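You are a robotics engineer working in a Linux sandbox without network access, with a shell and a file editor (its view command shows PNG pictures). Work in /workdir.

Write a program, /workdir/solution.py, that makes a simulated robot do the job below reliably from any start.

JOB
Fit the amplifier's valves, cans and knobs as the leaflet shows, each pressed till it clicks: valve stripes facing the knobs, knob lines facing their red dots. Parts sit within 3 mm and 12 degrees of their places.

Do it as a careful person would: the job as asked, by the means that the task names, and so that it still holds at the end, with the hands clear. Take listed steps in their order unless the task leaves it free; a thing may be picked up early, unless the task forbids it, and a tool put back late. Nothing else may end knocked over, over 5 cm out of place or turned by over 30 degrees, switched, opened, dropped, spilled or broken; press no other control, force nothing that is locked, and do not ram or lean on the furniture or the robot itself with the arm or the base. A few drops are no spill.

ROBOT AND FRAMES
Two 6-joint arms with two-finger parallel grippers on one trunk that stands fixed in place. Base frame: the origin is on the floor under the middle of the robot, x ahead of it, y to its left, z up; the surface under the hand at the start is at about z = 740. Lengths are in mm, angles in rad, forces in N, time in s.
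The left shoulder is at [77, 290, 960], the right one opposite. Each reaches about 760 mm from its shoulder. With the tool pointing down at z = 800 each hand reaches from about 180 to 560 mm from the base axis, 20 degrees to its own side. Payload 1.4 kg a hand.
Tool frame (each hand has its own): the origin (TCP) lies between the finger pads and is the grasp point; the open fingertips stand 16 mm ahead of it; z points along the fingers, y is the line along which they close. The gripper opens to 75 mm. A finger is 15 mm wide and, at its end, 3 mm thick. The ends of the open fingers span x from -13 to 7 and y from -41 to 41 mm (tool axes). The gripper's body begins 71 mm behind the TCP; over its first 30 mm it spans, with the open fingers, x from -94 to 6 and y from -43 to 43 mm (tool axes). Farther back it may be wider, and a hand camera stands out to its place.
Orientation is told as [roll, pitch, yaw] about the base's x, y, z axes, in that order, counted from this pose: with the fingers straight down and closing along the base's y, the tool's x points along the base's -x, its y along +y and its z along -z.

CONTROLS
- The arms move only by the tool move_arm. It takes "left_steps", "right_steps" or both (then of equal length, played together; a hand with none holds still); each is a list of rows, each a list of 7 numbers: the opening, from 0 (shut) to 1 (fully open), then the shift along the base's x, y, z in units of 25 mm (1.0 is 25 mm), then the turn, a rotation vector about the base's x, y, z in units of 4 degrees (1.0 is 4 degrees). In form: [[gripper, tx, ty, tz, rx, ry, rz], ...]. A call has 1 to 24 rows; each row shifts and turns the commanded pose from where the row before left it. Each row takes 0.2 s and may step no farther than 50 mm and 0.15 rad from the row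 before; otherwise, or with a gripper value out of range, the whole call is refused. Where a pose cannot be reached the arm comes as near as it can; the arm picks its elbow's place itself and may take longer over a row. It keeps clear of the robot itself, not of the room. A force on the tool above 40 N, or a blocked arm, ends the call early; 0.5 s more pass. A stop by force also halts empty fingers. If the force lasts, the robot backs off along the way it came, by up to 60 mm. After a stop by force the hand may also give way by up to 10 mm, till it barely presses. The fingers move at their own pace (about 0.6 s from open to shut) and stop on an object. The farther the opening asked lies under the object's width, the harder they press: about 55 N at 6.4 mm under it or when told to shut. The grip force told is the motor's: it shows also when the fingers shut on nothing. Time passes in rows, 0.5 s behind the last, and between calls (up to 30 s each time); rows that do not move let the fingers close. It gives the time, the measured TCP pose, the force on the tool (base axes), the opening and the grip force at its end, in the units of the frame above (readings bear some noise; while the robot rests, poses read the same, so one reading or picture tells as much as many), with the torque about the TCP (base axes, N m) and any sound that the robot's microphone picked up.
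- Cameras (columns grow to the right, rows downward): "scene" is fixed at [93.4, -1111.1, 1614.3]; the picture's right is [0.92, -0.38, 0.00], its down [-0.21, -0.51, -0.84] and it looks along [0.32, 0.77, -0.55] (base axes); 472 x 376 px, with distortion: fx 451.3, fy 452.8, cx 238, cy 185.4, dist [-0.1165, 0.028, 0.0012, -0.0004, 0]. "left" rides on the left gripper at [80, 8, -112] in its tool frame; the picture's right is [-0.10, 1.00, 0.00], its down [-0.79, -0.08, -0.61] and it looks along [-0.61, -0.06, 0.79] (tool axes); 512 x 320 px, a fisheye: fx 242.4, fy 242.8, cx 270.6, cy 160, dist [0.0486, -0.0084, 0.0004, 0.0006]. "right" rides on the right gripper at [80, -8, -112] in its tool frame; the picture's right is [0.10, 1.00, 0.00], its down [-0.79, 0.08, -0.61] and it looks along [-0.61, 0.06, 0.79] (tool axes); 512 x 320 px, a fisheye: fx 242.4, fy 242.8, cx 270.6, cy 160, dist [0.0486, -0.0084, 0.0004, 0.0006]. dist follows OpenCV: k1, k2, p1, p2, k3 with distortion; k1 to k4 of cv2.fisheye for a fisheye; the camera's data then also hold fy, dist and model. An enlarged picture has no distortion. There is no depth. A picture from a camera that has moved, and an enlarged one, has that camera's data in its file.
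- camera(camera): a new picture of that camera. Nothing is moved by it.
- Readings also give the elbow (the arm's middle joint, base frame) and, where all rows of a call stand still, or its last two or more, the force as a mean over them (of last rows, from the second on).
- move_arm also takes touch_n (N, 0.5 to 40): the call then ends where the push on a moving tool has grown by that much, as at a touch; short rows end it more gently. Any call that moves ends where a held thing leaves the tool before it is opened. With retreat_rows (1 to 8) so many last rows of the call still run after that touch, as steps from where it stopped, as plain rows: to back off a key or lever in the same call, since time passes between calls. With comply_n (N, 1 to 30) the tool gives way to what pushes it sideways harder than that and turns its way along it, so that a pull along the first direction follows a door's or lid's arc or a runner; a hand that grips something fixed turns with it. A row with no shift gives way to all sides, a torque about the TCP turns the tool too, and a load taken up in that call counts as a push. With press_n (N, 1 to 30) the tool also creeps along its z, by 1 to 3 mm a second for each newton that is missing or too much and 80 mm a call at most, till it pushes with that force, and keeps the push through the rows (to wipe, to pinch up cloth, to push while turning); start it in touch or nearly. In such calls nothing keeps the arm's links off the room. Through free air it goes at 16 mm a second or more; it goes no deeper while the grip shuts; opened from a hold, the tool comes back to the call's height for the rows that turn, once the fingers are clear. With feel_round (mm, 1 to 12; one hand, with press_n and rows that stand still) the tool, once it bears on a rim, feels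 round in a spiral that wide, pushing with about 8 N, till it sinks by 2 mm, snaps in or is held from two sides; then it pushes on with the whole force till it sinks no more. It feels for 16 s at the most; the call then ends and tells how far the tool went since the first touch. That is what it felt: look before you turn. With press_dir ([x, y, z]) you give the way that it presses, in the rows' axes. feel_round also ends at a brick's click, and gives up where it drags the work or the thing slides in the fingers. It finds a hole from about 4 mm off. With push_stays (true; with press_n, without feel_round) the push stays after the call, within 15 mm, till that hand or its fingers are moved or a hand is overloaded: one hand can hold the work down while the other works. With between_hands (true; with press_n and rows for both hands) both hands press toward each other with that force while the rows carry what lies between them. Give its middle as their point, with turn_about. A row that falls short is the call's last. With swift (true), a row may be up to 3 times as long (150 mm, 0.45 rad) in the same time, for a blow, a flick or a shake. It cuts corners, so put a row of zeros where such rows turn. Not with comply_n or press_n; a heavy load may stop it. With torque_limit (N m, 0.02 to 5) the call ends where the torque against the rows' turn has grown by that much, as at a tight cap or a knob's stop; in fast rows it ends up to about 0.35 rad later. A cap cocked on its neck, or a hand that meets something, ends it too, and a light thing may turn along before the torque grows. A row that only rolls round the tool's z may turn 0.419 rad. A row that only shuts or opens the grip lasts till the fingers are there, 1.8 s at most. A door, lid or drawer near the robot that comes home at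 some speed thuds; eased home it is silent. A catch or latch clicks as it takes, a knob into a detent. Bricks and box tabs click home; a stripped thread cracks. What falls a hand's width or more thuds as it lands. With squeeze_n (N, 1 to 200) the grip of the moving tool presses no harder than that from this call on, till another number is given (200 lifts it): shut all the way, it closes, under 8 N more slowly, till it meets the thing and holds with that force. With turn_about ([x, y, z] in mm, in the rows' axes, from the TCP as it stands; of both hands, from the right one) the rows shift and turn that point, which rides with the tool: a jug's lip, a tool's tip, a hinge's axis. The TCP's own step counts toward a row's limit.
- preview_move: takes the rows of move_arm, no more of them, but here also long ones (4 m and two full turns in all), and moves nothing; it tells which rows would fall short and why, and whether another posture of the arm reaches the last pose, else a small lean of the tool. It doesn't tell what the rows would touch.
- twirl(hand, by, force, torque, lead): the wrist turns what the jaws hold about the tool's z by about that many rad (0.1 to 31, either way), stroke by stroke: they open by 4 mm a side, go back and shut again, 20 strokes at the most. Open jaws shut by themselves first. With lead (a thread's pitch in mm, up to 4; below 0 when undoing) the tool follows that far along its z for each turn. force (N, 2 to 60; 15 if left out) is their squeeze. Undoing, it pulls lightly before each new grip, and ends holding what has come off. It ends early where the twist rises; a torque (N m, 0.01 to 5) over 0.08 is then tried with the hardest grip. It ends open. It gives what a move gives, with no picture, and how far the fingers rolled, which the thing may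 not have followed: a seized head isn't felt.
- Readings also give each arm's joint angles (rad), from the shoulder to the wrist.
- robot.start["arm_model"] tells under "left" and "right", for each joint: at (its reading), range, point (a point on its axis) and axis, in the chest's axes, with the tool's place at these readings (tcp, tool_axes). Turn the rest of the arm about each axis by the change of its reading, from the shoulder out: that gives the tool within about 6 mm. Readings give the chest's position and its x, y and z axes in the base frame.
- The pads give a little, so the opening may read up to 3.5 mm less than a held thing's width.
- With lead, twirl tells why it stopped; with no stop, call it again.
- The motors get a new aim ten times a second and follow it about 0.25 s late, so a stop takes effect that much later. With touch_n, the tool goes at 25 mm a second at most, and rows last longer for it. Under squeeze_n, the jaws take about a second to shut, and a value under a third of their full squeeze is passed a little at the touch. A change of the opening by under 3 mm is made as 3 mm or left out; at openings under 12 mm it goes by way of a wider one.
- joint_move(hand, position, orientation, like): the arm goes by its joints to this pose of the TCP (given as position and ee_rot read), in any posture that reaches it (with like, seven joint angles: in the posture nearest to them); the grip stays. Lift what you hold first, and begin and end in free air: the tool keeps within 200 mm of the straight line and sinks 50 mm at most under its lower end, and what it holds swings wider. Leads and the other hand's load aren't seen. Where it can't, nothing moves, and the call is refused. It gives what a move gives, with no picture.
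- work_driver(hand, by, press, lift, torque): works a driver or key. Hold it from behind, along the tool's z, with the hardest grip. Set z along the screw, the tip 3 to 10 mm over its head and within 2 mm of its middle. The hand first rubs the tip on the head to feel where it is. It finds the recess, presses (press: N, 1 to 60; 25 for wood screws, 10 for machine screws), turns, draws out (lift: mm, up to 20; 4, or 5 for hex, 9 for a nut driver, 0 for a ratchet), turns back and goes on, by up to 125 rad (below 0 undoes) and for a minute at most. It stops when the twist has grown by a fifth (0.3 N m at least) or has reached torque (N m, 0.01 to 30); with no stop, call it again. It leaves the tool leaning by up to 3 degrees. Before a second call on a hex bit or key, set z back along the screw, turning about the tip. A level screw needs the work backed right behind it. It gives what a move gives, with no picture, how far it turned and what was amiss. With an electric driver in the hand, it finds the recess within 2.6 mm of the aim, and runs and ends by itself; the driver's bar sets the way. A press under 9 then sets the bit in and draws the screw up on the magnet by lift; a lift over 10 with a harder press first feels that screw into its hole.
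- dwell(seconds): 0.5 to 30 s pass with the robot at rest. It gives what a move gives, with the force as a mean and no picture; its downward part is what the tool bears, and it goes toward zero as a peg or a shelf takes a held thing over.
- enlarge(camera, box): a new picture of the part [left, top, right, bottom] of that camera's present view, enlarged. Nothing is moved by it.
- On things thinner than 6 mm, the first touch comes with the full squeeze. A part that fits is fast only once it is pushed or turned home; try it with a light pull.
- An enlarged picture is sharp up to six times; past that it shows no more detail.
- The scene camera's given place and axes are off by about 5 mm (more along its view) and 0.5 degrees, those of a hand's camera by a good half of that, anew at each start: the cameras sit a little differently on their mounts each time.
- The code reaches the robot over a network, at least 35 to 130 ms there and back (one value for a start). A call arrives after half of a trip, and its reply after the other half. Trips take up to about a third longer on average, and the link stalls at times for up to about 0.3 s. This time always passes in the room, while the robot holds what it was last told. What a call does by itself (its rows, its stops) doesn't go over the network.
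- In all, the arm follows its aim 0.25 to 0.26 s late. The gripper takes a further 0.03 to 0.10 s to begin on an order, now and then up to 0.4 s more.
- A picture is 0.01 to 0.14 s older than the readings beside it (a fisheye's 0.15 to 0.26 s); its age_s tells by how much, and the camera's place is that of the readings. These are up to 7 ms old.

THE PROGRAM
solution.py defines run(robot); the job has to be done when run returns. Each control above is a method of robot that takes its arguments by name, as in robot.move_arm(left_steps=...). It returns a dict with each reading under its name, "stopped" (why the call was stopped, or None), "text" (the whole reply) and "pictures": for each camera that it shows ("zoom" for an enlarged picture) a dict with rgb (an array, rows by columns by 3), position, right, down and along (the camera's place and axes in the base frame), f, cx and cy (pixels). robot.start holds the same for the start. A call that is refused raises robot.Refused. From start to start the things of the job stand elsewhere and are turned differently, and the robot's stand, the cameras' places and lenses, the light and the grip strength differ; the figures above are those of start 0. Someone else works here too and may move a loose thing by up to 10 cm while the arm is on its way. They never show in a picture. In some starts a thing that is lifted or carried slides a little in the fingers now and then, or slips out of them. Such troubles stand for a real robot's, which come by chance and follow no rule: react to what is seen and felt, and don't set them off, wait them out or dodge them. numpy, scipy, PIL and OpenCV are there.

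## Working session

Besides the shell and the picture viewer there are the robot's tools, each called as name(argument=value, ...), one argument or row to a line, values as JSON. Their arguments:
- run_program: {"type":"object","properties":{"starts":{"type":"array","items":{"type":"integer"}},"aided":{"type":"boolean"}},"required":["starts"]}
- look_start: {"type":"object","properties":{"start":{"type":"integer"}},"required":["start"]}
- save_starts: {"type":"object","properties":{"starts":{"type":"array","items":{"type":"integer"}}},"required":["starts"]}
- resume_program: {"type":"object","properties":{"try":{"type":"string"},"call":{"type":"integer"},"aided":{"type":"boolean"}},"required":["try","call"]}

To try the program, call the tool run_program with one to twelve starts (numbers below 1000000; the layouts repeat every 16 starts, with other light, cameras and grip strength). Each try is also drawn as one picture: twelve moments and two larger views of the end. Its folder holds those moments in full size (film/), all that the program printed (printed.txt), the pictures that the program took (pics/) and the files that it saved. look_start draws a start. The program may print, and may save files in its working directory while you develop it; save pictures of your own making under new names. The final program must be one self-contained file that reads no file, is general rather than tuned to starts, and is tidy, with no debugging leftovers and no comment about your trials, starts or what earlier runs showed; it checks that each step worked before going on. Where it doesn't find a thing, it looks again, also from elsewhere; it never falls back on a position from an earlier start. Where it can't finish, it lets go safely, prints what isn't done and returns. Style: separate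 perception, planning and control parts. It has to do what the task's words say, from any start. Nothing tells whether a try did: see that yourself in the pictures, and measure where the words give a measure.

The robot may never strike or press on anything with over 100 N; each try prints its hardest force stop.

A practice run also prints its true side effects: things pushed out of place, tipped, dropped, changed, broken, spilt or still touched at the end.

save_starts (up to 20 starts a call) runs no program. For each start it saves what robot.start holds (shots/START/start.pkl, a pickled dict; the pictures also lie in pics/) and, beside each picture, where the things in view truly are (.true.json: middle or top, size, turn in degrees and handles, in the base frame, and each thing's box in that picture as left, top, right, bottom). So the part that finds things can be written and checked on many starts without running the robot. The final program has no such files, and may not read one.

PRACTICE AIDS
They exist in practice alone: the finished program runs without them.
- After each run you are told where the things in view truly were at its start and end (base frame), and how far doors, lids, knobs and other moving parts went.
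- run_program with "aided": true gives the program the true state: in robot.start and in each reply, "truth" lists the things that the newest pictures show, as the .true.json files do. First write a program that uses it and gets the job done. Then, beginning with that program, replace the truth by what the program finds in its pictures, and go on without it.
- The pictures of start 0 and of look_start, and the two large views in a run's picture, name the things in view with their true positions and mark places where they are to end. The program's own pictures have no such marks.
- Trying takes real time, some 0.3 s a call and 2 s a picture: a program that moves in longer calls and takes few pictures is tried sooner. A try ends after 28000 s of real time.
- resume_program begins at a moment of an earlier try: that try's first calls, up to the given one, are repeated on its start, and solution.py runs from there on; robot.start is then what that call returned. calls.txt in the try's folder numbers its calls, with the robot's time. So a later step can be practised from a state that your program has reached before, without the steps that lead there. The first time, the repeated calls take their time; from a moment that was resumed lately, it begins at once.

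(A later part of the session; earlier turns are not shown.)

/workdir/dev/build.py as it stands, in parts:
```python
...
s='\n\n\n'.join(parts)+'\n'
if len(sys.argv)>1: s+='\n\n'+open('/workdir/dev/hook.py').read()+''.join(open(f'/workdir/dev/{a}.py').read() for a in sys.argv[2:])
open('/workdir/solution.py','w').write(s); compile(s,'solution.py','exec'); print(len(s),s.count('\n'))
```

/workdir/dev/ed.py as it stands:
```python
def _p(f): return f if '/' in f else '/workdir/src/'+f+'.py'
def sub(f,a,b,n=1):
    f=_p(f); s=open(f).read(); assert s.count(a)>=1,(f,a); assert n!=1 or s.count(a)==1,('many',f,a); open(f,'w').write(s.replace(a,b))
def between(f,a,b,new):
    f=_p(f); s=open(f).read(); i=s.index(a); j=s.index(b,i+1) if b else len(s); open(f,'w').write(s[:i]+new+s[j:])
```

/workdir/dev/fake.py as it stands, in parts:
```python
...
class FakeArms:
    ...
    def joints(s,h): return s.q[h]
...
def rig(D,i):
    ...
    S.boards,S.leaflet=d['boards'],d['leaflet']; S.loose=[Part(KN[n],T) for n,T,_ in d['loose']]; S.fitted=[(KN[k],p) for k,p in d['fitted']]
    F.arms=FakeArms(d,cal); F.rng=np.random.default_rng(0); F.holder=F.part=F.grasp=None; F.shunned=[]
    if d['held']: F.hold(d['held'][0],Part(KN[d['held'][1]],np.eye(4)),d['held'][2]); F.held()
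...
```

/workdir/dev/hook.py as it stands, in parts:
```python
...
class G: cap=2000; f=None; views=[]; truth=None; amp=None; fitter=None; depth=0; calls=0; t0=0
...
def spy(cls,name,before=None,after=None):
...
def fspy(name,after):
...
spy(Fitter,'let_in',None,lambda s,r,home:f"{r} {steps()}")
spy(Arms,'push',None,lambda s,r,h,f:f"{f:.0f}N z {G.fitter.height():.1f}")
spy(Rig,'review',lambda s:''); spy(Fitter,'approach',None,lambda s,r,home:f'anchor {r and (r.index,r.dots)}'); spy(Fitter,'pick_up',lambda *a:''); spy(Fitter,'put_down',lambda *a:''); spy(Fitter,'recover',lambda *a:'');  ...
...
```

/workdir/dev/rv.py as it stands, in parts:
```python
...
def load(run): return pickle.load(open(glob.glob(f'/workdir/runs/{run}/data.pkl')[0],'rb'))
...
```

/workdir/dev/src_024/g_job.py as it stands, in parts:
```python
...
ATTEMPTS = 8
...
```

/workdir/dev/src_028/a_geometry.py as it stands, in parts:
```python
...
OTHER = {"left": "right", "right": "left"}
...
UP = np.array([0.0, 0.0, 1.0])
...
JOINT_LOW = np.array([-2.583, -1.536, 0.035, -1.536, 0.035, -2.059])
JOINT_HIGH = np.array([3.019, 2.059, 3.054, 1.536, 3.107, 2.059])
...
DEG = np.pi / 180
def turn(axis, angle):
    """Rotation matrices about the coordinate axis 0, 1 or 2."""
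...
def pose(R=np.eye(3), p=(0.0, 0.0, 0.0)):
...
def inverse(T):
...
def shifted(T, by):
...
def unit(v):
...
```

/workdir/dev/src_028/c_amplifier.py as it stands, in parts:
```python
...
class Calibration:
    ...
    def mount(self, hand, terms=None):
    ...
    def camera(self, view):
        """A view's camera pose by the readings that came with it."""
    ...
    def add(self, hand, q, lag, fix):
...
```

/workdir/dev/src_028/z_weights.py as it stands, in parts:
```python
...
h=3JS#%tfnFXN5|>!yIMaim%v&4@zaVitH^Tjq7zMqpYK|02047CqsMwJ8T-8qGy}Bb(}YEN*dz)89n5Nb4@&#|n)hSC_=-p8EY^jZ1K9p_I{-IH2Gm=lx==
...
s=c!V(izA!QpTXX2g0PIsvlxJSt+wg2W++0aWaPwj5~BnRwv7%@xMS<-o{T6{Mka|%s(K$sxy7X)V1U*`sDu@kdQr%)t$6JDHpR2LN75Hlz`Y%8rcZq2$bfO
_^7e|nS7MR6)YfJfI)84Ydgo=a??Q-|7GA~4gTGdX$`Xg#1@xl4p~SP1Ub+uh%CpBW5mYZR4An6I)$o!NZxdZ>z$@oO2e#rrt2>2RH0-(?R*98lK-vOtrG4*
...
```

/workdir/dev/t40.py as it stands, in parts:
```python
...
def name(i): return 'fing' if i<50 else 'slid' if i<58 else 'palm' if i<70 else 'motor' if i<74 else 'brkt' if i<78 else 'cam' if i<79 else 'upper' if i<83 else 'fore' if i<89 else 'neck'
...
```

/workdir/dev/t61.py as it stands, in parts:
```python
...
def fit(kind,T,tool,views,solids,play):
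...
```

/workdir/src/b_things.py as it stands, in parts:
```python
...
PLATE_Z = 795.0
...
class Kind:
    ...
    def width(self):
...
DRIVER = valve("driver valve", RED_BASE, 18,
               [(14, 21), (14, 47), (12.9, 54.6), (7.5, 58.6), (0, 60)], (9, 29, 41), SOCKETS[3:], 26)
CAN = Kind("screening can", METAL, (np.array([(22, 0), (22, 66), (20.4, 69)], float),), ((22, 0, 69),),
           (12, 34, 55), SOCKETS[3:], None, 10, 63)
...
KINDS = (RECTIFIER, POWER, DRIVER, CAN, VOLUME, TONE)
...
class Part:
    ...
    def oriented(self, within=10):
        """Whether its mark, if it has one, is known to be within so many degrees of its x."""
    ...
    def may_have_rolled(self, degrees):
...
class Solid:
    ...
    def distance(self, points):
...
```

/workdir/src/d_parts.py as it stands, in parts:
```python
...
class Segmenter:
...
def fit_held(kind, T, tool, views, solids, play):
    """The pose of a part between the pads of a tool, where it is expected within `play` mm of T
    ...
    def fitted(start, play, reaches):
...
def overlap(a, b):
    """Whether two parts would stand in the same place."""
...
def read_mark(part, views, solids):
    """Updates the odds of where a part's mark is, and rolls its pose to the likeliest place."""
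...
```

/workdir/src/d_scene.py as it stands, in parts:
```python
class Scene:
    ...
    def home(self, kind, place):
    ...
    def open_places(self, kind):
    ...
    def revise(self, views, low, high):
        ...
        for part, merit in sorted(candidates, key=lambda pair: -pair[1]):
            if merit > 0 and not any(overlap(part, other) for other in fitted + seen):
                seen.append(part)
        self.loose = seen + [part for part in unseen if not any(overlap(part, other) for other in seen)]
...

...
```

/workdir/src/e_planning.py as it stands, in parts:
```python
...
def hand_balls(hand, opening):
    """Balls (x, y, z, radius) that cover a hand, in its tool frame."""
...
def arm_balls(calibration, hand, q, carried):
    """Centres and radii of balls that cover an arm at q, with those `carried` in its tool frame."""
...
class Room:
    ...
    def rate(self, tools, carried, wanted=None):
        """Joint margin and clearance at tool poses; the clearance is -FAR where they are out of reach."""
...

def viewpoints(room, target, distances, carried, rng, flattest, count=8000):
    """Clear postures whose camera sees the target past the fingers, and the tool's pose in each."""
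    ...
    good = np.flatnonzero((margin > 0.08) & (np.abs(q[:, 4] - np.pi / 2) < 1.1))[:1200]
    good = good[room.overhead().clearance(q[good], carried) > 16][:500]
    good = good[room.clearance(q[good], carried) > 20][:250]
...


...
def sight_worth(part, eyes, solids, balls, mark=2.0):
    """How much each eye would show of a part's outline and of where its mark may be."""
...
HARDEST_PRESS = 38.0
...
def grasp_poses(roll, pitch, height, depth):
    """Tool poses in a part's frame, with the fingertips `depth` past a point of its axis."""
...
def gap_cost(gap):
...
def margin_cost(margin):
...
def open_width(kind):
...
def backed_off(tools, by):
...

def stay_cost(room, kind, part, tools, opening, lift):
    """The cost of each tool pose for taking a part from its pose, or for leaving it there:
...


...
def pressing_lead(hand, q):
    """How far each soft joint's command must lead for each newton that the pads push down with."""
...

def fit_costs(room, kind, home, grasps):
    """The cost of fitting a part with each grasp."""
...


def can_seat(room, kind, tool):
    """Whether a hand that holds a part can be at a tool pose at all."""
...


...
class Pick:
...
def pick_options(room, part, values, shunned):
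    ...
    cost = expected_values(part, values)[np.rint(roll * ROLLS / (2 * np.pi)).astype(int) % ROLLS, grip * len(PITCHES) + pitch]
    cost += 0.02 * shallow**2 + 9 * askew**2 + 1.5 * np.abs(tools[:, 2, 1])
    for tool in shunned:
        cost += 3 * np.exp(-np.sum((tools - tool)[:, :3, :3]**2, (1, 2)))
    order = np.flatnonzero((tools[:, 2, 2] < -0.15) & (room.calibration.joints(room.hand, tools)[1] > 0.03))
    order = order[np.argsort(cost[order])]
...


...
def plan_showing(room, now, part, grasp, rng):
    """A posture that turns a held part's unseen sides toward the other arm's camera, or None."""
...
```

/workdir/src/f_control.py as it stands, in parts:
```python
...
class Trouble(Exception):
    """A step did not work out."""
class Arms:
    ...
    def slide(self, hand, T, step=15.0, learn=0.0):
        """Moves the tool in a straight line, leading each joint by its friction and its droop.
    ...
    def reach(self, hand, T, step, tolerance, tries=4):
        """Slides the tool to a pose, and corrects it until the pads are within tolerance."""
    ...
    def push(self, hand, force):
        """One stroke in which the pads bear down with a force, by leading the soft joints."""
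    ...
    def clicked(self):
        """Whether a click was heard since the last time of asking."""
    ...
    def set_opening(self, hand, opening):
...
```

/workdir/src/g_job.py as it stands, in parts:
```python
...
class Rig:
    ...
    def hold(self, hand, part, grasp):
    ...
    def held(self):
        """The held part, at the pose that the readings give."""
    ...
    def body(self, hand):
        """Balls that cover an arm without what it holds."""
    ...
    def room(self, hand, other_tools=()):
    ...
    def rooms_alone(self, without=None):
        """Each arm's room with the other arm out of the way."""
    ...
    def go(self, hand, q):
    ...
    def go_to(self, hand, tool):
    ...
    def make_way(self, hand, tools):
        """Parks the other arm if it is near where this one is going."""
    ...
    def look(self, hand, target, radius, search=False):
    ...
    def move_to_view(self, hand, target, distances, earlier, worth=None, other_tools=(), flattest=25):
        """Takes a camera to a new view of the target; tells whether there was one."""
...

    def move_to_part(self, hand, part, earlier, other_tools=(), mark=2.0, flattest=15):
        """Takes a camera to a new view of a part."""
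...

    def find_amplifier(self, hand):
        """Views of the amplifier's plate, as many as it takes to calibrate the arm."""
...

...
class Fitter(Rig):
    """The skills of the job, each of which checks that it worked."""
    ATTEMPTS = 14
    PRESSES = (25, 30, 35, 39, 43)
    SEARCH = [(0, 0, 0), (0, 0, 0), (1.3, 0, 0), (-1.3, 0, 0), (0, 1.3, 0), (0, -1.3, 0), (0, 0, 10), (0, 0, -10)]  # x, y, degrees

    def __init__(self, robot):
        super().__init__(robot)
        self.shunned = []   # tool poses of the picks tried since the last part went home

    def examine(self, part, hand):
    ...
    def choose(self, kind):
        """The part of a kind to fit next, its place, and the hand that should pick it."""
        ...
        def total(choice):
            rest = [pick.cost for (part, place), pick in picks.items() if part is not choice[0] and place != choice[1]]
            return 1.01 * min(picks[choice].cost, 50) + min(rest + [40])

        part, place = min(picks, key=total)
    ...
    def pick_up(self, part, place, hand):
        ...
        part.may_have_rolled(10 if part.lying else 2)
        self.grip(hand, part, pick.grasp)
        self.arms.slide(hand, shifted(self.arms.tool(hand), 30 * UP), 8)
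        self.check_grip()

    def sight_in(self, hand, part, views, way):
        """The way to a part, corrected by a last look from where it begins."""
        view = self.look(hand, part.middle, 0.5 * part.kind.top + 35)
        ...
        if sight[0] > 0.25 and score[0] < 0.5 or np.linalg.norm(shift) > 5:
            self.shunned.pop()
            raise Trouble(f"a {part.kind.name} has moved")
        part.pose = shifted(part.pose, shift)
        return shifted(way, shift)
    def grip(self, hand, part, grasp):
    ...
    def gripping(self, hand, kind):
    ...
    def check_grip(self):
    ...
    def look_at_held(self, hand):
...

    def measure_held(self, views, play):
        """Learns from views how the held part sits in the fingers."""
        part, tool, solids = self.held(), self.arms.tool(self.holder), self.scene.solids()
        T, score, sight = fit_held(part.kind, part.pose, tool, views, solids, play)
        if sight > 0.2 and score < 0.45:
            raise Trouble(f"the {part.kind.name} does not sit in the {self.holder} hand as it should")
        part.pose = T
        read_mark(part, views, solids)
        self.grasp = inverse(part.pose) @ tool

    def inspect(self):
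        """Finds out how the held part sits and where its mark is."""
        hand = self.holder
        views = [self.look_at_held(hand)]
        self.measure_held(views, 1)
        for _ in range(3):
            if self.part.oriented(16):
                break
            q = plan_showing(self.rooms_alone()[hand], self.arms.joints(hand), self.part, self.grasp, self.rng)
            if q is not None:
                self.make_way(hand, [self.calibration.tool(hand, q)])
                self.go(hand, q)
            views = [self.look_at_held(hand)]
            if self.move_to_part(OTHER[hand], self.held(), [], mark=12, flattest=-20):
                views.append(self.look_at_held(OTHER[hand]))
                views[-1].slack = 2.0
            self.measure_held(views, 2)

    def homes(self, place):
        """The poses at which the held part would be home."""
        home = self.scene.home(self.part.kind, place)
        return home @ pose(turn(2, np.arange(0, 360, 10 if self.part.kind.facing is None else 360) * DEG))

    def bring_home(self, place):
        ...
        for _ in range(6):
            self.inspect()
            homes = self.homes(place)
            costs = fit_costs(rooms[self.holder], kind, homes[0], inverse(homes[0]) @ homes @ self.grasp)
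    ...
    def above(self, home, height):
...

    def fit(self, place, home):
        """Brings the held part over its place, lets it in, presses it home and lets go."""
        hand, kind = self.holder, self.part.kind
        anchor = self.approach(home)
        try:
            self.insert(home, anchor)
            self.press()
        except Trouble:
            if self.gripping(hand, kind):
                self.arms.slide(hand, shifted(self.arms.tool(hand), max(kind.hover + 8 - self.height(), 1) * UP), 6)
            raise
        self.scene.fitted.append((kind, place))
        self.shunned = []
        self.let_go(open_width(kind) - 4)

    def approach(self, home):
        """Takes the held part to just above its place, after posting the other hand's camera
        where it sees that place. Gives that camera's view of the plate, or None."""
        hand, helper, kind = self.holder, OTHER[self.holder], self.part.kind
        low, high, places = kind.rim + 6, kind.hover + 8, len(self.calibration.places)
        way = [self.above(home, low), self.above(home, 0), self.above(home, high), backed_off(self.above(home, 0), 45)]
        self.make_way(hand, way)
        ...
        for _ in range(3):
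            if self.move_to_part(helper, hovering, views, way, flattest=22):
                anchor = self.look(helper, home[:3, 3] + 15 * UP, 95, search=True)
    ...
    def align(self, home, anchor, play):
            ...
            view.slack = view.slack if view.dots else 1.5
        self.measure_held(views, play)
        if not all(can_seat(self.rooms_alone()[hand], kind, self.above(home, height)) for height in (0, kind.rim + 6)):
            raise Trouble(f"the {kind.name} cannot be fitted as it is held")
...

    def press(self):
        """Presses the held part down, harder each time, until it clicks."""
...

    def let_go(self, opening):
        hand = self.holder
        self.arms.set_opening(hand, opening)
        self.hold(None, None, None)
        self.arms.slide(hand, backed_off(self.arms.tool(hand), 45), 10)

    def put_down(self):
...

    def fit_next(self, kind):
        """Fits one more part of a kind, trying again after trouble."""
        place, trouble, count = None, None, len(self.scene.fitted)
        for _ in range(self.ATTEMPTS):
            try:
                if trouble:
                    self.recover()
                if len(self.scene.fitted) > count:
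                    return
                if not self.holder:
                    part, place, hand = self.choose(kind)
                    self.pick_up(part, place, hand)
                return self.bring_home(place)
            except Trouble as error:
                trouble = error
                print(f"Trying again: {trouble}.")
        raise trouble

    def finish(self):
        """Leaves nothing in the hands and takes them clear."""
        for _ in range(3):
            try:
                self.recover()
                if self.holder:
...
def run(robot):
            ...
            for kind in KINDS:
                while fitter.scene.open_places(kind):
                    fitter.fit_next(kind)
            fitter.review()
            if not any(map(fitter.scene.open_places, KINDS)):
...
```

```bash
cd /workdir/dev; python - <<'E'
from ed import *
between('e_planning','def fit_costs(','def can_seat(','''def press_cost(room, tools):
    """What counts against pressing down at each tool pose: the give of the joints, and a leaning hand."""
    q = room.calibration.joints(room.hand, tools)[0]
    lead = HARDEST_PRESS * pressing_lead(room.hand, q)
    beyond = np.maximum(np.maximum(JOINT_LOW - q - lead, q + lead - JOINT_HIGH).max(-1) + 0.05, 0)
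    return 1.5 * np.abs(lead).max(-1) + 15 * beyond + 1.5 * (1 + tools[:, 2, 2])


def fit_costs(room, kind, home, grasps):
    """The cost of fitting a part with each grasp."""
    tools = (home @ grasps).reshape(-1, 4, 4)
    cost = stay_cost(room, kind, home, tools, open_width(kind) - 4, kind.hover + 8) + press_cost(room, tools)
    return cost.reshape(grasps.shape[:-2])


def plan_top_press(room, part, shunned):
    """How a hand's fingertips can best bear on a standing part, astride a can's hole or a valve's dome."""
    kind = part.kind
    opening = 26 if kind is CAN else 13
    roll, pitch = (angles.ravel() * DEG for angles in np.meshgrid(np.arange(0, 360, 10), np.arange(-70, 71, 10)))
    tools = part.pose @ grasp_poses(roll, pitch, kind.top - kind.is_valve + 6 * np.abs(np.sin(pitch)), 0)
    ways = np.stack([shifted(tools, 25 * UP), tools], 1)
    cost = press_cost(room, tools) + likeness(tools, shunned)
    for poses in np.swapaxes(ways, 0, 1):
        margin, gap = room.rate(poses, hand_balls(room.hand, opening))
        cost += gap_cost(gap) + margin_cost(margin)
    return Pick(cost.min(), room.hand, ways[np.argmin(cost)], opening)


''')
sub('e_planning','''    cost += 0.02 * shallow**2 + 9 * askew**2 + 1.5 * np.abs(tools[:, 2, 1])
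    for tool in shunned:
        cost += 3 * np.exp(-np.sum((tools - tool)[:, :3, :3]**2, (1, 2)))
''','''    cost += 0.02 * shallow**2 + 9 * askew**2 + 1.5 * np.abs(tools[:, 2, 1]) + likeness(tools, shunned)
''')
sub('e_planning','''def stay_cost(room''','''def likeness(tools, shunned):
    """What counts against each tool pose for being turned like those that did not work out."""
    return sum(3 * np.exp(-np.sum((tools - tool)[:, :3, :3]**2, (1, 2))) for tool in shunned)


def stay_cost(room''')
sub('e_planning','count=8000','count=16000')
sub('e_planning','[:1200]','[:2000]')
sub('e_planning','> 16][:500]','> 16][:1200]')

between('g_job','    def move_to_part(','    def find_amplifier(','''    def move_to_part(self, hand, part, earlier, mark=2.0, flattest=15):
        """Takes a camera to a new view of a part."""
        solids, balls = self.scene.solids(part), self.body(OTHER[hand])
        return self.move_to_view(hand, part.middle, (150, 450), earlier,
                                 lambda eyes: sight_worth(part, eyes, solids, balls, mark), flattest=flattest)

    def move_to_post(self, hand, part, earlier, way):
        """Takes a camera out of the other hand's way, to where it will see the part that this holds at its
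        first pose, and from another side than that hand's own camera."""
        holder, solids = OTHER[hand], self.scene.solids()
        balls = arm_balls(self.calibration, holder, self.calibration.joints(holder, way[0])[0],
                          hand_balls(holder, self.arms.width(holder)))
        ray = unit((way[0] @ self.calibration.mount(holder))[:3, 3] - part.middle)

        def worth(eyes):
            apart = np.minimum((1 - np.abs(unit(eyes - part.middle) @ ray)) / 0.35, 1)
            return 2 * apart * sight_worth(part, eyes, solids, balls)

        return self.move_to_view(hand, part.middle, (150, 450), earlier, worth, way, 22)

''')
sub('g_job','self.move_to_part(helper, hovering, views, way, flattest=22)','self.move_to_post(helper, hovering, views[1:], way)')
sub('g_job','''    ATTEMPTS = 14
    PRESSES = (25, 30, 35, 39, 43)
''','''    ATTEMPTS = 25
    HELD_PRESSES = (25, 30, 34)
    TOP_PRESSES = (28, 34, 39, 43)
''')
sub('g_job','''        self.shunned = []   # tool poses of the picks tried since the last part went home
''','''        self.shunned = []   # tool poses tried since the last part went home
        self.doubted = []   # where a last look has cast doubt on a part since then
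''')
sub('g_job','''        """The way to a part, corrected by a last look from where it begins."""''','''        """The way to a part, corrected by a last look from where it begins. If that look disagrees
        a second time with the closer ones before it, those are believed."""''')
sub('g_job','''            self.shunned.pop()
            raise Trouble(f"a {part.kind.name} has moved")
''','''            if any(np.linalg.norm(middle - part.middle) < 4 for middle in self.doubted):
                return way
            self.doubted.append(part.middle)
            self.shunned.pop()
            raise Trouble(f"a {part.kind.name} seems to have moved")
''')
between('g_job','    def measure_held(','    def homes(','''    def measure_held(self, views, play):
        """Learns from views how the held part sits in the fingers; tells whether they agree with that."""
        part, tool, solids = self.held(), self.arms.tool(self.holder), self.scene.solids()
        T, score, sight = fit_held(part.kind, part.pose, tool, views, solids, play)
        if sight > 0.2 and score < 0.45:
            return False
        if distance(T, part.pose)[1] > 40 * DEG:
            part.may_have_rolled(180)
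        part.pose = T
        read_mark(part, views, solids)
        self.grasp = inverse(part.pose) @ tool
        return True

    def inspect(self):
        """Finds out how the held part sits and where its mark is; tells whether it could be made out at all."""
        hand = self.holder
        seen = self.measure_held([self.look_at_held(hand)], 1)
        for _ in range(3):
            if seen and self.part.oriented(16):
                break
            q = plan_showing(self.rooms_alone()[hand], self.arms.joints(hand), self.part, self.grasp, self.rng)
            if q is not None:
                self.make_way(hand, [self.calibration.tool(hand, q)])
                self.go(hand, q)
            views = [self.look_at_held(hand)]
            if self.move_to_part(OTHER[hand], self.held(), views * (not seen), mark=12, flattest=-20):
                views.append(self.look_at_held(OTHER[hand]))
                views[-1].slack = 2.0
            self.check_grip()
            seen = self.measure_held(views, 2)
        return seen

''')
sub('g_job','''            self.inspect()
            homes''','''            if not self.inspect():
                break
            homes''')
between('g_job','    def fit(self, place, home):','    def approach(','''    def fit(self, place, home):
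        """Brings the held part over its place, lets it in, presses it home and lets go."""
        hand, kind = self.holder, self.part.kind
        anchor = self.approach(home)
        try:
            self.insert(home, anchor)
        except Trouble:
            if self.gripping(hand, kind):
                self.arms.slide(hand, shifted(self.arms.tool(hand), max(kind.hover + 8 - self.height(), 1) * UP), 6)
            raise
        part = Part(kind, shifted(home, 1.5 * UP), self.part.odds)
        self.scene.loose.append(part)
        self.press(hand, part, place, self.HELD_PRESSES)
        self.let_go(open_width(kind) - 4)
        for _ in range(2):
            if part in self.scene.loose:
                self.press_on_top(part, place)
        if part in self.scene.loose:
            raise Trouble(f"the {kind.name} does not click")

''')
sub('g_job','''        self.measure_held(views, play)
        if not all''','''        if not self.measure_held(views, play):
            raise Trouble(f"the {kind.name} does not sit in the {hand} hand as it should")
        if not all''')
between('g_job','    def press(self):','    def let_go(','''    def press(self, hand, part, place, forces):
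        """Presses down on a part that stands in its place, harder each time; with a click it counts as fitted."""
        q = self.arms.joints(hand)
        self.make_way(hand, self.calibration.tool(hand, q + np.array([[0.5], [1]]) * HARDEST_PRESS * pressing_lead(hand, q)))
        for force in forces:
            self.arms.push(hand, force)
            if self.arms.clicked():
                self.scene.loose.remove(part)
                self.scene.fitted.append((part.kind, place))
                self.shunned, self.doubted = [], []
                return

    def press_on_top(self, part, place):
        """Presses with the fingertips, which cannot cock a part as a grip can."""
        pick = min((plan_top_press(room, part, self.shunned) for room in self.rooms_alone(part).values()),
                   key=lambda pick: pick.cost)
        if not np.isfinite(pick.cost):
            return
        hand, (above, tool) = pick.hand, pick.way
        self.shunned.append(tool)
        self.make_way(hand, pick.way)
        self.go_to(hand, above)
        self.arms.set_opening(hand, pick.opening)
        self.look(hand, part.middle, 130)
        self.arms.reach(hand, shifted(tool, 5 * UP), 6, 1.0)
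        self.arms.slide(hand, shifted(tool, -0.5 * UP), 3)
        self.press(hand, part, place, self.TOP_PRESSES)
        self.arms.slide(hand, above, 8)

''')
between('g_job','    def fit_next(','    def finish(','''    def fit_next(self, kind):
        """Fits one more part of a kind, trying again after trouble, and with a new grasp if that goes on."""
        place, trouble, count, setbacks = None, None, len(self.scene.fitted), 0
        for _ in range(self.ATTEMPTS):
            try:
                if trouble:
                    self.recover()
                if len(self.scene.fitted) > count:
                    return
                if self.holder and setbacks >= 4:
                    setbacks = 0
                    self.put_down()
                if not self.holder:
                    setbacks = 0
                    part, place, hand = self.choose(kind)
                    self.pick_up(part, place, hand)
                return self.bring_home(place)
            except Trouble as error:
                trouble, setbacks = error, setbacks + 1
                print(f"Trying again: {trouble}.")
        raise trouble

''')
E
```

```text
(no output)
```

```bash
cd /workdir/dev; python - <<'E'
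from ed import *
between('g_job','    def fit(self, place, home):','    def approach(','''    def fit(self, place, home):
        """Brings the held part over its place, lets it in, presses it home and lets go."""
        hand, kind = self.holder, self.part.kind
        anchor = self.approach(home)
        try:
            self.insert(home, anchor)
            clicked = self.press(hand, self.HELD_PRESSES)
        except Trouble:
            if self.gripping(hand, kind):
                self.arms.slide(hand, shifted(self.arms.tool(hand), max(kind.hover + 8 - self.height(), 1) * UP), 6)
            raise
        if clicked:
            self.note_fitted(kind, place)
        else:
            self.scene.loose.append(Part(kind, shifted(home, 1.5 * UP), self.part.odds))
            self.top_presses = [(self.scene.loose[-1], place)] * 3
        self.let_go(open_width(kind) - 4)

    def note_fitted(self, kind, place):
        self.scene.fitted.append((kind, place))
        self.shunned, self.doubted, self.top_presses = [], [], []

''')
between('g_job','    def press(self, hand, part','    def let_go(','''    def press(self, hand, forces):
        """Presses down, harder each time; tells whether there was a click."""
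        q = self.arms.joints(hand)
        self.make_way(hand, self.calibration.tool(hand, q + np.array([[0.5], [1]]) * HARDEST_PRESS * pressing_lead(hand, q)))
        for force in forces:
            self.arms.push(hand, force)
            if self.arms.clicked():
                return True
        return False

    def press_on_top(self, part, place):
        """Presses a part that stands in its place with the fingertips, which cannot cock it as a grip can."""
        pick = min((plan_top_press(room, part, self.shunned) for room in self.rooms_alone(part).values()),
                   key=lambda pick: pick.cost)
        if not np.isfinite(pick.cost):
            raise Trouble(f"no hand can press on the {part.kind.name}")
        hand, (above, tool) = pick.hand, pick.way
        self.shunned.append(tool)
        self.make_way(hand, pick.way)
        self.arms.set_opening(hand, pick.opening)
        self.go_to(hand, above)
        self.look(hand, part.middle, 130)
        self.arms.reach(hand, shifted(tool, 5 * UP), 6, 1.0)
        self.arms.slide(hand, shifted(tool, -0.5 * UP), 3)
        if self.press(hand, self.TOP_PRESSES):
            self.scene.loose.remove(part)
            self.note_fitted(part.kind, place)
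        self.arms.slide(hand, above, 8)

''')
between('g_job','    def fit_next(','    def finish(','''    def fit_all(self, kind):
        """Fits the parts of a kind, trying again after trouble, and with a new grasp if that goes on."""
        place, trouble, setbacks = None, None, 0
        for _ in range(self.ATTEMPTS):
            try:
                if trouble:
                    self.recover()
                    trouble = None
                if not self.scene.open_places(kind):
                    return
                if self.holder and setbacks >= 4:
                    setbacks = 0
                    self.put_down()
                if self.top_presses:
                    self.press_on_top(*self.top_presses.pop())
                elif self.holder:
                    self.bring_home(place)
                else:
                    part, place, hand = self.choose(kind)
                    setbacks = 0
                    self.pick_up(part, place, hand)
            except Trouble as error:
                trouble, setbacks = error, setbacks + 1
                print(f"Trying again: {trouble}.")
        if self.scene.open_places(kind):
            raise Trouble(f"a {kind.name} could not be fitted")

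''')
sub('g_job','ATTEMPTS = 25','ATTEMPTS = 40')
sub('g_job','''                while fitter.scene.open_places(kind):
                    fitter.fit_next(kind)
''','''                fitter.fit_all(kind)
''')
sub('g_job','''        self.shunned = []   # tool poses tried since the last part went home
        self.doubted = []   # where a last look has cast doubt on a part since then
''','''        self.shunned = []       # tool poses tried since the last part went home
        self.doubted = []       # where a last look has cast doubt on a part since then
        self.top_presses = []   # the tries left for a part that did not click in the grip
''')
sub('g_job','''            return 1.01 * min(picks[choice].cost, 50) + min(rest + [40])
''','''            stands_there = overlap(choice[0], Part(kind, self.scene.home(kind, choice[1])))
            return 1.01 * min(picks[choice].cost, 50) + min(rest + [40]) - 100 * stands_there
''')
sub('g_job','''        self.grip(hand, part, pick.grasp)
        self.arms.slide(hand, shifted(self.arms.tool(hand), 30 * UP), 8)
''','''        rise = max(30, kind.hover + 8) if abs(part.pose[2, 3] - PLATE_Z) < 12 else 30
        self.grip(hand, part, pick.grasp)
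        self.arms.slide(hand, shifted(self.arms.tool(hand), rise * UP), 8)
''')
sub('d_scene','''            if merit > 0 and not any(overlap(part, other) for other in fitted + seen):
''','''            others = seen + [other for other in fitted if (part.kind, other.kind) != (CAN, DRIVER)]
            if merit > 0 and not any(overlap(part, other) for other in others):
''')
sub('/workdir/dev/hook.py','''spy(Arms,'push',None,lambda s,r,h,f:f"{f:.0f}N z {G.fitter.height():.1f}")''','''spy(Arms,'push',None,lambda s,r,h,f:f"{f:.0f}N z {G.fitter.height() if G.fitter.holder else s.tool(h)[2,3]-795:.1f} xy {s.tool(h)[:2,3]}")
spy(Fitter,'press_on_top',lambda s,p,pl:p.kind.name); fspy('plan_top_press',lambda r,*a:f"{r.hand} {r.cost:.1f} z {r.way[1][:3,2]*10} at {r.way[1][:3,3]}")''')
sub('/workdir/dev/fake.py','F.shunned=[]','F.shunned=[]; F.doubted=[]; F.top_presses=[]')
E
cat > t64.py <<'E'
from fake import *
for run in sys.argv[1:]:
    D=load(run); F=rig(D,len(D['views'])-1); F.holder=None; F.scene.loose=[]; out=[]
    for kind in KINDS:
        for place in kind.places:
            F.scene.fitted=[(k,p) for k in KINDS[:KINDS.index(kind)+1] for p in k.places if (k,p)!=(kind,place)]
            part=Part(kind,F.scene.home(kind,place)); t=time.time()
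            pk=min((plan_top_press(r,part,[]) for r in F.rooms_alone().values()),key=lambda p:p.cost); out.append(f"{kind.name[:2]}{pk.hand[0]}{pk.cost:.1f}({-pk.way[1][2,2]:.1f})")
    print(run,*out,round(time.time()-t,2))
E
python t64.py 030_start6{4,5,6,7,8,9} 030_start7{0,1,2,3,4,5}; tail -1 net5.log
```

```text
030_start64 rer0.6(1.0) por1.0(0.9) por0.5(1.0) drr0.7(0.9) drr0.6(1.0) scr1.0(0.9) scr0.8(1.0) vor1.2(0.9) tor1.5(0.9) tor1.1(0.9) 0.04
030_start65 rel1.6(0.8) pol0.8(0.9) por0.9(0.9) drl0.9(0.9) drr1.0(0.9) scl1.1(0.9) scr1.2(0.9) vor1.3(0.9) tol1.1(0.9) tor1.1(0.9) 0.03
030_start66 rel0.7(0.9) pol0.6(1.0) por1.3(0.8) drr0.6(1.0) drr0.9(0.9) scr0.9(0.9) scr1.1(0.9) vor1.1(0.9) tor1.0(0.9) tor1.3(0.9) 0.02
030_start67 rel0.9(0.9) pol0.6(1.0) por0.7(0.9) drl0.6(1.0) drl0.7(0.9) scl0.9(0.9) scl1.0(0.9) vol1.1(0.9) tol1.0(0.9) tor1.1(0.9) 0.04
030_start68 rel0.6(0.9) pol0.5(1.0) pol1.3(0.8) drl0.6(0.9) drl0.8(0.9) scl0.9(0.9) scl1.1(0.9) vor1.2(0.9) tor1.1(0.9) tor1.5(0.9) 0.03
030_start69 rer0.8(0.9) pol1.7(0.6) pol0.6(0.9) drl1.1(0.9) drl0.8(0.9) scl1.4(0.8) scl1.0(0.9) vol1.3(0.9) tol1.8(0.8) tol1.1(0.9) 0.03
030_start70 rer1.3(0.8) pol1.0(0.9) por0.7(0.9) drr0.9(0.9) drr0.8(0.9) scr1.2(0.9) scr1.0(0.9) vor1.1(0.9) tor1.3(0.9) tor1.1(0.9) 0.03
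030_start71 rel0.5(1.0) pol0.5(1.0) pol1.0(0.9) drl0.5(1.0) drl0.7(0.9) scl0.8(1.0) scl0.9(0.9) vol1.2(0.9) tol1.1(0.9) tol1.5(0.9) 0.02
030_start72 rel0.6(1.0) pol0.5(1.0) pol1.2(0.9) drl0.6(1.0) drl0.8(0.9) scl0.9(1.0) scl1.1(0.9) vor1.2(0.9) tor1.1(0.9) tor1.5(0.9) 0.02
030_start73 rel0.9(0.9) por0.6(0.9) por1.4(0.8) drr0.7(0.9) drr0.9(0.9) scr0.9(0.9) scr1.2(0.9) vor1.1(0.9) tor1.1(0.9) tor1.4(0.9) 0.02
030_start74 rel0.7(0.9) pol0.5(1.0) por1.3(0.9) drl0.7(0.9) drr0.9(0.9) scl0.9(0.9) scr1.2(0.9) vor1.1(0.9) tor1.1(0.9) tor1.2(0.9) 0.03
030_start75 rel0.9(0.9) pol0.6(0.9) por1.8(0.6) drl0.8(0.9) drl1.3(0.9) scl1.0(0.9) scl1.5(0.9) vor1.3(0.9) tor1.1(0.9) tor1.7(0.9) 0.02
8500 2067 [0.4649 0.0181 0.0115 0.0057]
```

```bash
cd /workdir/dev; python - <<'E'
from ed import *
sub('g_job','''        self.arms.set_opening(hand, opening)
        self.hold(None, None, None)
''','''        self.hold(None, None, None)
        self.arms.set_opening(hand, opening)
''')
E
cat > t65.py <<'E'
from fake import *
for run in sys.argv[1:]:
    D=load(run); out=[]; seen=set(); t=time.time()
    for i,d in enumerate(D['views']):
        if d['tag'].endswith('approach') and d['held'] and d['hand']==d['held'][0] and (len(d['fitted'])) not in seen:
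            seen.add(len(d['fitted'])); F=rig(D,i); kind=F.part.kind; hand=F.holder
            nxt=next((e for e in D['views'][i:] if e['tag'].endswith('align')),None)
            if nxt is None: continue
            T=nxt['held'][3]@inverse(nxt['held'][2]); home=min((F.scene.home(kind,p) for p in kind.places),key=lambda h:np.linalg.norm(h[:2,3]-T[:2,3]))
            if kind is CAN: home=pose(turn(2,np.arctan2(T[1,0],T[0,0])),home[:3,3])
            low=kind.rim+6; way=[F.above(home,low),F.above(home,0),F.above(home,kind.hover+8),backed_off(F.above(home,0),45)]
            part=Part(kind,shifted(home,low*UP),np.eye(360)[0]); ok=F.move_to_post(OTHER[hand],part,[],way)
            eye=(F.arms.tool(OTHER[hand])@F.calibration.mount(OTHER[hand]))[:3,3]; ray=unit((way[0]@F.calibration.mount(hand))[:3,3]-part.middle)
            balls=arm_balls(F.calibration,hand,F.calibration.joints(hand,way[0])[0],hand_balls(hand,F.arms.width(hand)))
            out.append(f"{kind.name[:2]} {np.degrees(np.arccos(unit(eye-part.middle)@ray)):.0f}d {np.linalg.norm(eye-part.middle):.0f} w{sight_worth(part,eye[None],F.scene.solids(),balls,0)[0]:.1f}|" if ok else kind.name[:2]+' NONE|')
    print(run[-2:],*out,round((time.time()-t)/max(1,len(out)),1))
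E
python t65.py 030_start6{4,5,6,7,8,9} 030_start7{0,1,2,3,4,5}
```

```text
64 re 99d 213 w4.0| po 51d 298 w2.9| po 58d 336 w3.1| dr 112d 291 w3.3| dr 53d 294 w3.1| sc 64d 423 w2.2| 0.5
65 re 51d 310 w2.7| po 49d 245 w3.3| po 48d 307 w3.3| dr 93d 291 w3.6| dr 50d 369 w3.1| sc 71d 280 w3.3| sc 50d 300 w3.1| vo 92d 340 w3.3| to 99d 346 w2.9| to 98d 399 w2.4| 0.5
66 re 108d 302 w3.3| po 103d 265 w2.7| po 51d 260 w2.9| dr 50d 219 w3.3| dr 123d 288 w3.6| sc 49d 295 w2.9| sc 120d 297 w3.1| 0.5
67 re 77d 275 w3.1| po 61d 348 w3.1| po 70d 302 w3.6| dr 73d 245 w3.3| dr 48d 376 w2.9| sc 53d 282 w3.3| 0.5
68 re 98d 248 w3.6| po 54d 407 w3.6| po 118d 308 w3.3| dr 67d 439 w3.1| dr 107d 263 w3.8| sc 99d 312 w3.1| sc 60d 237 w3.3| vo 52d 366 w2.2| to 91d 307 w2.0| to 50d 312 w1.3| 0.5
69 re 100d 265 w4.0| po 122d 257 w3.3| po 60d 290 w3.1| dr 111d 446 w3.6| dr 122d 240 w3.8| sc 117d 274 w3.6| sc 124d 253 w3.3| 0.5
70 re 67d 302 w3.1| po 51d 331 w3.3| po 70d 338 w3.3| dr 52d 389 w3.3| dr 53d 436 w3.1| 0.5
71 0.0
72 re 94d 310 w4.0| po 52d 352 w2.7| po 51d 298 w3.3| dr 101d 302 w3.6| dr 41d 346 w3.6| sc 87d 263 w3.1| sc 82d 278 w4.0| vo 51d 358 w1.6| to 89d 441 w3.1| to 49d 271 w3.8| 0.5
73 re 53d 291 w3.1| po 52d 387 w2.7| 0.5
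74 re 49d 370 w3.1| po 57d 321 w3.3| po 90d 348 w3.6| dr 60d 307 w3.1| dr 64d 386 w3.3| sc 96d 291 w3.1| sc 51d 335 w2.7| vo 89d 283 w2.7| to 47d 399 w2.7| to 55d 382 w2.0| 0.5
75 re 53d 335 w2.9| po 96d 326 w2.7| po 74d 370 w3.1| dr 77d 262 w3.3| dr 102d 283 w3.3| sc 68d 343 w3.1| sc 127d 257 w3.6| vo 44d 443 w2.9| to 97d 395 w0.9| to 94d 346 w2.0| 0.5
```

```bash
cd /workdir/runs; ls 030_start65 | head -20; cat 030_start65/printed.txt | tail -20; head -c 600 030_start65/calls.txt; tail -1 ../dev/net5.log
```

```text
calls.txt
data.pkl
film
film.png
out.txt
pics
printed.txt
solution.py
Trying again: the left arm: stopped in row 6 (left hand): the held thing left the tool; the commanded pose is now the measured one.
Trying again: a rectifier valve is not where it was.
Trying again: a power valve has moved.
Trying again: a power valve is not where it was.
Trying again: the power valve does not go into its place.
All parts are fitted and have clicked home.
1 1.8 s move_arm
2 6.3 s move_arm
3 6.4 s enlarge
4 10.8 s move_arm
5 10.9 s enlarge
6 17.1 s move_arm
7 18.9 s move_arm
8 19.0 s enlarge
9 25.3 s move_arm
10 27.9 s move_arm
11 28.7 s joint_move
12 28.8 s enlarge
13 33.9 s move_arm
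14 34.0 s enlarge
15 37.2 s move_arm
16 37.3 s enlarge
17 41.1 s move_arm
18 41.2 s enlarge
19 46.3 s move_arm
20 46.4 s enlarge
21 50.6 s move_arm
22 51.4 s joint_move
23 51.5 s enlarge
24 56.5 s move_arm
25 56.6 s enlarge
26 60.4 s move_arm
27 60.5 s enlarge
28 66.1 s move_arm
29 66.2 s enlarge
30 72.0 s move_arm
31 73.6 s move_arm
32 74.4 s joint_move
33 74.5 s 8500 2067 [0.4649 0.0181 0.0115 0.0057]
```

```bash
cd /workdir; ls -la train | awk '{print $5,$6,$7,$8,$9}' | tail -70; cat dev/net.py; grep -h " cpu " runs/030*/out.txt
```

```text
    
4096 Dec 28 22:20 .
4096 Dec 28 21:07 ..
5685386 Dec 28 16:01 016_start32.pkl
4924846 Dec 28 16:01 016_start33.pkl
6180399 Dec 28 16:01 016_start34.pkl
6178014 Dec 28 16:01 016_start35.pkl
5298844 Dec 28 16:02 016_start36.pkl
5532528 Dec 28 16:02 016_start37.pkl
6392288 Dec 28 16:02 016_start38.pkl
5086064 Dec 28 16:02 016_start39.pkl
6178863 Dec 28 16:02 017_start40.pkl
6406004 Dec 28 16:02 017_start41.pkl
5731809 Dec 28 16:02 017_start42.pkl
5673953 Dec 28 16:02 017_start44.pkl
5478348 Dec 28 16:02 017_start45.pkl
5110516 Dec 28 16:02 017_start46.pkl
6313767 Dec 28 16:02 017_start47.pkl
5923184 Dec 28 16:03 017_start59.pkl
15962052 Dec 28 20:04 024_start0.pkl
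22606007 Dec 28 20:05 024_start11.pkl
43902162 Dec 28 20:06 024_start2.pkl
40337855 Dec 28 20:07 024_start5.pkl
14292979 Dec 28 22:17 030_start64.pkl
18308018 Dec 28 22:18 030_start65.pkl
11963201 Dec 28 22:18 030_start66.pkl
14070183 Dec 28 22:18 030_start67.pkl
19400184 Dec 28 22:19 030_start68.pkl
12327895 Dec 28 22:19 030_start69.pkl
15419622 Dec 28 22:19 030_start70.pkl
4702932 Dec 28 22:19 030_start71.pkl
16801397 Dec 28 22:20 030_start72.pkl
5472054 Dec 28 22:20 030_start73.pkl
13776030 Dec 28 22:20 030_start74.pkl
13618496 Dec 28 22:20 030_start75.pkl
import os; os.environ['OMP_NUM_THREADS']=os.environ['OPENBLAS_NUM_THREADS']='1'
import numpy as np, cv2, pickle, glob, sys, time
from scipy.linalg.blas import sgemm
cv2.setNumThreads(1); F=np.float32
# (kernel, in, out)
SH=[(3,12,24),(3,24,24),(1,96,56),(3,56,56),(1,224,56),(3,56,56),(1,224,56),(3,56,56),(3,56,56),(3,56,56),(3,56,24),(3,24,24),(1,24,13)]
def init(rng):
    P=[]
    for i,(k,c,o) in enumerate(SH): P+=[(rng.normal(size=(k*k*c,o))*np.sqrt(1/(k*k*c))*(.2 if i==12 else 1)).astype(F),np.zeros(o,F),np.ones(o,F)]
    P[-2][:]=[2,0,0]+[-2]*7+[-3,-3,-5]; return P
def fold(x): *B,H,W,C=x.shape; return x.reshape(-1,H//2,2,W//2,2,C).transpose(0,1,3,2,4,5).reshape(*B,H//2,W//2,4*C)
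def unfold(x): B,H,W,C=x.shape; return x.reshape(B,H,W,2,2,C//4).transpose(0,1,3,2,4,5).reshape(B,2*H,2*W,C//4)
def up(x): return np.array([cv2.resize(a,None,fx=2,fy=2,interpolation=cv2.INTER_LINEAR) for a in x])
def upT(g): return np.array([cv2.sepFilter2D(a,-1,F([.25,.75,.75,.25]),F([.25,.75,.75,.25]),anchor=(1,1),borderType=cv2.BORDER_REPLICATE)[::2,::2] for a in g])
def padflat(x):
    H,W,C=x.shape; p=np.zeros((H+3,W+2,C),F); p[1:H+1,1:W+1]=x; return p.reshape(-1,C)
def conv3(p,H,W,w):
    n=H*(W+2); o=None
    for t in range(9):
        s=(t//3)*(W+2)+t%3; o=sgemm(1.,w[t].T,p[s:s+n].T) if o is None else sgemm(1.,w[t].T,p[s:s+n].T,1.,o,overwrite_c=1)
    return o.T.reshape(H,W+2,-1)[:,:W]
def csum(x): x=x.reshape(-1,x.shape[-1]*x.shape[-2]); return np.ones(len(x),F)@x
def cmean(x): return csum(x).reshape(x.shape[-2:]).sum(0)/F(x.size//x.shape[-1])
def cdot(a,b): s=a.shape; return np.einsum('ij,ij->j',a.reshape(-1,s[-1]*s[-2]),b.reshape(-1,s[-1]*s[-2])).reshape(s[-2:]).sum(0)/F(a.size//s[-1])
def row(v,x): return np.ascontiguousarray(np.broadcast_to(v.astype(F),x.shape[-2:]))
def fwd(P,x,tape):
    def L(i,x):
        k,c,o=SH[i]; B,H,W,_=x.shape; w,beta,gam=P[3*i:3*i+3]
        if k==3: p=[padflat(a) for a in x]; z=np.array([conv3(a,H,W,w.reshape(9,c,o)) for a in p])
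        else: p=x.reshape(-1,c); z=(p@w).reshape(B,H,W,o)
        if i==12: tape[i]=(p,); return z+beta
        m=cmean(z); z-=row(m,z); v=cdot(z,z); s=1/np.sqrt(v+F(1e-4)); y=z*row(s*gam,z); y+=row(beta,z); np.maximum(y,0,out=y); tape[i]=(p,z,y,s,m,v); return y
    a=L(0,fold(x)); a=a+L(1,a); b=L(2,fold(a)); b=b+L(3,b); c=L(4,fold(b)); c=c+L(5,c); d=L(6,fold(c)); d=d+L(7,d); d=d+L(8,d)
    c=c+up(d); c=c+L(9,c); b=L(10,b+up(c)); a=a+up(b); a=a+L(11,a); return L(12,a)
def bwd(P,tape,g):
    G=[p*0 for p in P]
    def B(i,g,need=True):
        k,c,o=SH[i]; p=tape[i][0]; Bn,H,W,_=g.shape; w,beta,gam=P[3*i:3*i+3]; n=F(Bn*H*W)
        if i==12: G[3*i+1]=cmean(g)*n
        else:
            _,z,y,s,_,_=tape[i]; g=g*(y>0); m=cmean(g); d=cdot(g,z)*s; G[3*i+1]=m*n; G[3*i+2]=d*n; g-=row(m,g); z*=row(d*s,g); g-=z; g*=row(s*gam,g)
        if k==1: g2=g.reshape(-1,o); G[3*i]=p.T@g2; return (g2@w.T).reshape(Bn,H,W,c)
        Gw=G[3*i].reshape(9,c,o); wT=np.ascontiguousarray(w.reshape(9,c,o)[::-1].transpose(0,2,1)); out=[]; n=H*(W+2)
        for a,pp in zip(g,p):
            q=padflat(a); g2=q[W+3:W+3+n]
            for t in range(9): s=(t//3)*(W+2)+t%3; Gw[t]+=pp[s:s+n].T@g2
            if need: out.append(conv3(q,H,W,wT))
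        return np.array(out)
    a=B(12,g); a=a+B(11,a); b=B(10,upT(a)); c=upT(b); c=c+B(9,c); d=upT(c); d=d+B(8,d); d=d+B(7,d)
    c=c+unfold(B(6,d)); c=c+B(5,c); b=b+unfold(B(4,c)); b=b+B(3,b); a=a+unfold(B(2,b)); a=a+B(1,a); B(0,a,False); return G
def folded(P,S):
    Q=[]
    for i in range(13):
        w,b,g=P[3*i:3*i+3]
        if i<12: m,v=S[i][0],S[i][1]-S[i][0]**2; k=g/np.sqrt(v+1e-4); w,b=w*k,b-m*k
        Q+=[w.astype(F),b.astype(F)]
    return Q
MIX=F([[.4,3,1.5],[.4,-3,1.5],[.4,0,-3]])
def prep(rgb): return (np.log(rgb+F(12))-F(4.5))@MIX
def probs(y):
    e=np.exp(y[...,:10]-y[...,:10].max(-1,keepdims=True)); return np.concatenate([e/e.sum(-1,keepdims=True),1/(1+np.exp(-np.clip(y[...,10:],-30,30)))],-1)
N=160; EYE=np.zeros((256,10),F); EYE[:10]=np.eye(10)
def crops(d,rng,n,at=None):
    rgb=cv2.imdecode(d['jpg'],1); lab=cv2.imdecode(d['lab'],1); out=[]
    for _ in range(n):
        if d['parts'] and rng.random()<.62:
            w=np.array([min(p[2],2.5)*(1.5 if p[3]>7 else 1) for p in d['parts']]); x,y,s,_=d['parts'][rng.choice(len(w),p=w/w.sum())]; c=np.array([x,y]); jit=40
        else: c=rng.uniform(40,472,2); s=d['scale']; jit=0
        if at is not None: c,s,jit=at[0],at[1],25
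        k=min((rng.uniform(1.9,2.5) if rng.random()<.5 else np.exp(rng.uniform(np.log(.8),np.log(2.3))))/s,rng.uniform(.9,1.3)); k=max(k,.33); c=np.clip(c+rng.normal(size=2)*jit/k*.7,50/k,511-50/k)
        a=rng.uniform(0,6.283); R=np.array([[np.cos(a),-np.sin(a)],[np.sin(a),np.cos(a)]])@np.diag([rng.choice([-1,1]),1])/k; M=np.c_[R,c-R@[N/2-.5]*1 if False else c-R@np.full(2,N/2-.5)]
        src=cv2.GaussianBlur(rgb,(0,0),.4/k) if k<.75 else rgb
        im=cv2.warpAffine(src,M,(N,N),flags=cv2.INTER_LINEAR|cv2.WARP_INVERSE_MAP,borderMode=cv2.BORDER_REPLICATE).astype(F); l=cv2.warpAffine(lab,M,(N,N),flags=cv2.INTER_NEAREST|cv2.WARP_INVERSE_MAP,borderValue=(255,8,0))
        if rng.random()<.3: im=cv2.GaussianBlur(im,(0,0),rng.uniform(.4,1.1))
        g=im.mean(-1,keepdims=True); im=np.maximum(g+(im-g)*F(np.exp(rng.normal()*.12)),0); im=110*(im/110)**F(np.exp(rng.normal()*.12))*np.exp(rng.normal()*.25+rng.normal(size=3)*[.05,.025,.06]).astype(F)
        if rng.random()<.3: im*=np.exp(cv2.resize(rng.normal(size=(4,4)).astype(F),(N,N),interpolation=cv2.INTER_CUBIC)*.2)[...,None]
        if rng.random()<.4: im+=cv2.GaussianBlur(rng.standard_normal((N,N,3),F),(0,0),rng.uniform(.3,1))*rng.uniform(0,7)
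        out.append((np.clip(im,0,255).astype(np.uint8),l,d,(c,s)))
    return out
def loss(y,l):
    L,A=l[...,0],l[...,1]; half=lambda m:cv2.resize(m,(N//2,N//2),interpolation=cv2.INTER_AREA)
    f=fold(L[...,None]); t=(EYE[f[...,0]]+EYE[f[...,1]]+EYE[f[...,2]]+EYE[f[...,3]])*F(.25); ok=half((L!=255).astype(F))>.99
    part=t[...,3:].sum(-1); w=ok*(F(.8)+F(1.2)*(cv2.dilate(part,np.ones((7,7),np.uint8))>0)+F(2)*(cv2.dilate(t[...,8:].sum(-1),np.ones((5,5),np.uint8))>0)).astype(F)
    ta=half(np.stack([A&1,A>>1&1,A>>2&1],-1).astype(F)); wa=np.stack([w,w,w*(half((A>>3&1).astype(F))==0)*F(3)],-1); p=probs(y)
    g=np.concatenate([(p[...,:10]-t)*w[...,None],(p[...,10:]-ta)*wa],-1)/F(N*N/4)
    return g,np.array([-(w*(t*np.log(p[...,:10]+1e-7)).sum(-1)).mean(),*(wa*(p[...,10:]-ta)**2).mean((0,1))])
def ortho(G):
    X=G/(np.linalg.norm(G)+1e-9)
    for _ in range(5): A=X.T@X; X=3.4445*X+X@(-4.775*A+2.0315*A@A)
    return X
def worker(pipe,seed):
    rng=np.random.default_rng(seed); buf=[]; hard=[]; run=1.
    while True:
        while len(buf)<200:
            if len(hard)>50 and rng.random()<.5: d,at=hard.pop(rng.integers(len(hard))); buf+=crops(d,rng,1,at)
            else: buf+=crops(D[rng.integers(len(D))],rng,3)
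        C=[buf.pop(rng.integers(len(buf))) for _ in range(8)]; P=pipe.recv(); tape={}; y=fwd(P,np.array([prep(c[0]) for c in C]),tape); g,ls=zip(*[loss(a,c[1]) for a,c in zip(y,C)])
        for c,l in zip(C,ls):
            run*=1.002 if l[0]>run else .9995
            if l[0]>run and len(hard)<400: hard.append(c[2:])
        S=[np.array([tape[i][4],tape[i][5]+tape[i][4]**2]) for i in range(12)]; pipe.send((bwd(P,tape,np.array(g,F)),np.mean(ls,0),S))
if __name__=='__main__':
    import multiprocessing as mp
    out,steps,lr=sys.argv[1],int(sys.argv[2]),float(sys.argv[3]); rng=np.random.default_rng(int(time.time())); P=pickle.load(open(sys.argv[4]+'.raw','rb')) if len(sys.argv)>4 else init(rng)
    D=[d for f in sorted(glob.glob('/workdir/train/*.pkl')) for d in pickle.load(open(f,'rb'))]; print(len(D),sum(p.size for p in P),flush=True); pipes=[]
    for k in range(2): a,b=mp.Pipe(); mp.Process(target=worker,args=(b,rng.integers(1e9)),daemon=True).start(); pipes.append(a)
    M=[p*0 for p in P]; V=[p*0 for p in P]; acc=0; t0=time.time(); S=None
    for it in range(1,steps+1):
        for a in pipes: a.send(P)
        R=[a.recv() for a in pipes]; G=[a+b for a,b in zip(R[0][0],R[1][0])]; acc=acc+(R[0][1]+R[1][1])/2; s=[(a+b)/2 for a,b in zip(R[0][2],R[1][2])]; S=s if S is None else [.985*a+.015*b for a,b in zip(S,s)]
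        r=lr*max(min(it/100,1,(1-(it+150)/steps)/.75),0); nrm=np.sqrt(sum((g*g).sum() for g in G)); run=nrm if it==1 else .98*run+.02*min(nrm,2*run); k=min(1,1.3*run/nrm)
        for i,(p,g,m,v) in enumerate(zip(P,G,M,V)):
            g=g*F(k); m*=.92; m+=.08*g
            if p.ndim==2 and i<36: p*=1-r*.03; p-=r*ortho(.92*m+.08*g)
            else: v*=.99; v+=.01*g*g; p-=r*.3*m/(np.sqrt(v/(1-.99**it))+1e-8)
        if it%500==0: print(it,round(time.time()-t0),(acc/500).round(4),flush=True); acc=0; pickle.dump(P,open(out+'.raw','wb')); pickle.dump(folded(P,S),open(out,'wb'))
  1801 #988     cpu 202 views 236
  1798 #896  cpu 228 views 249
  1184 #592  cpu 145 views 160
  1803 #935     cpu 222 views 254
  1664 #852  cpu 192 views 233
  1243 #647  cpu 159 views 178
  1705 #861  cpu 282 views 253
   379 #174  cpu 69 views 59
  1696 #856  cpu 180 views 229
   511 #253  cpu 86 views 82
  1135 #576  cpu 145 views 157
  1415 #761  cpu 186 views 208
```

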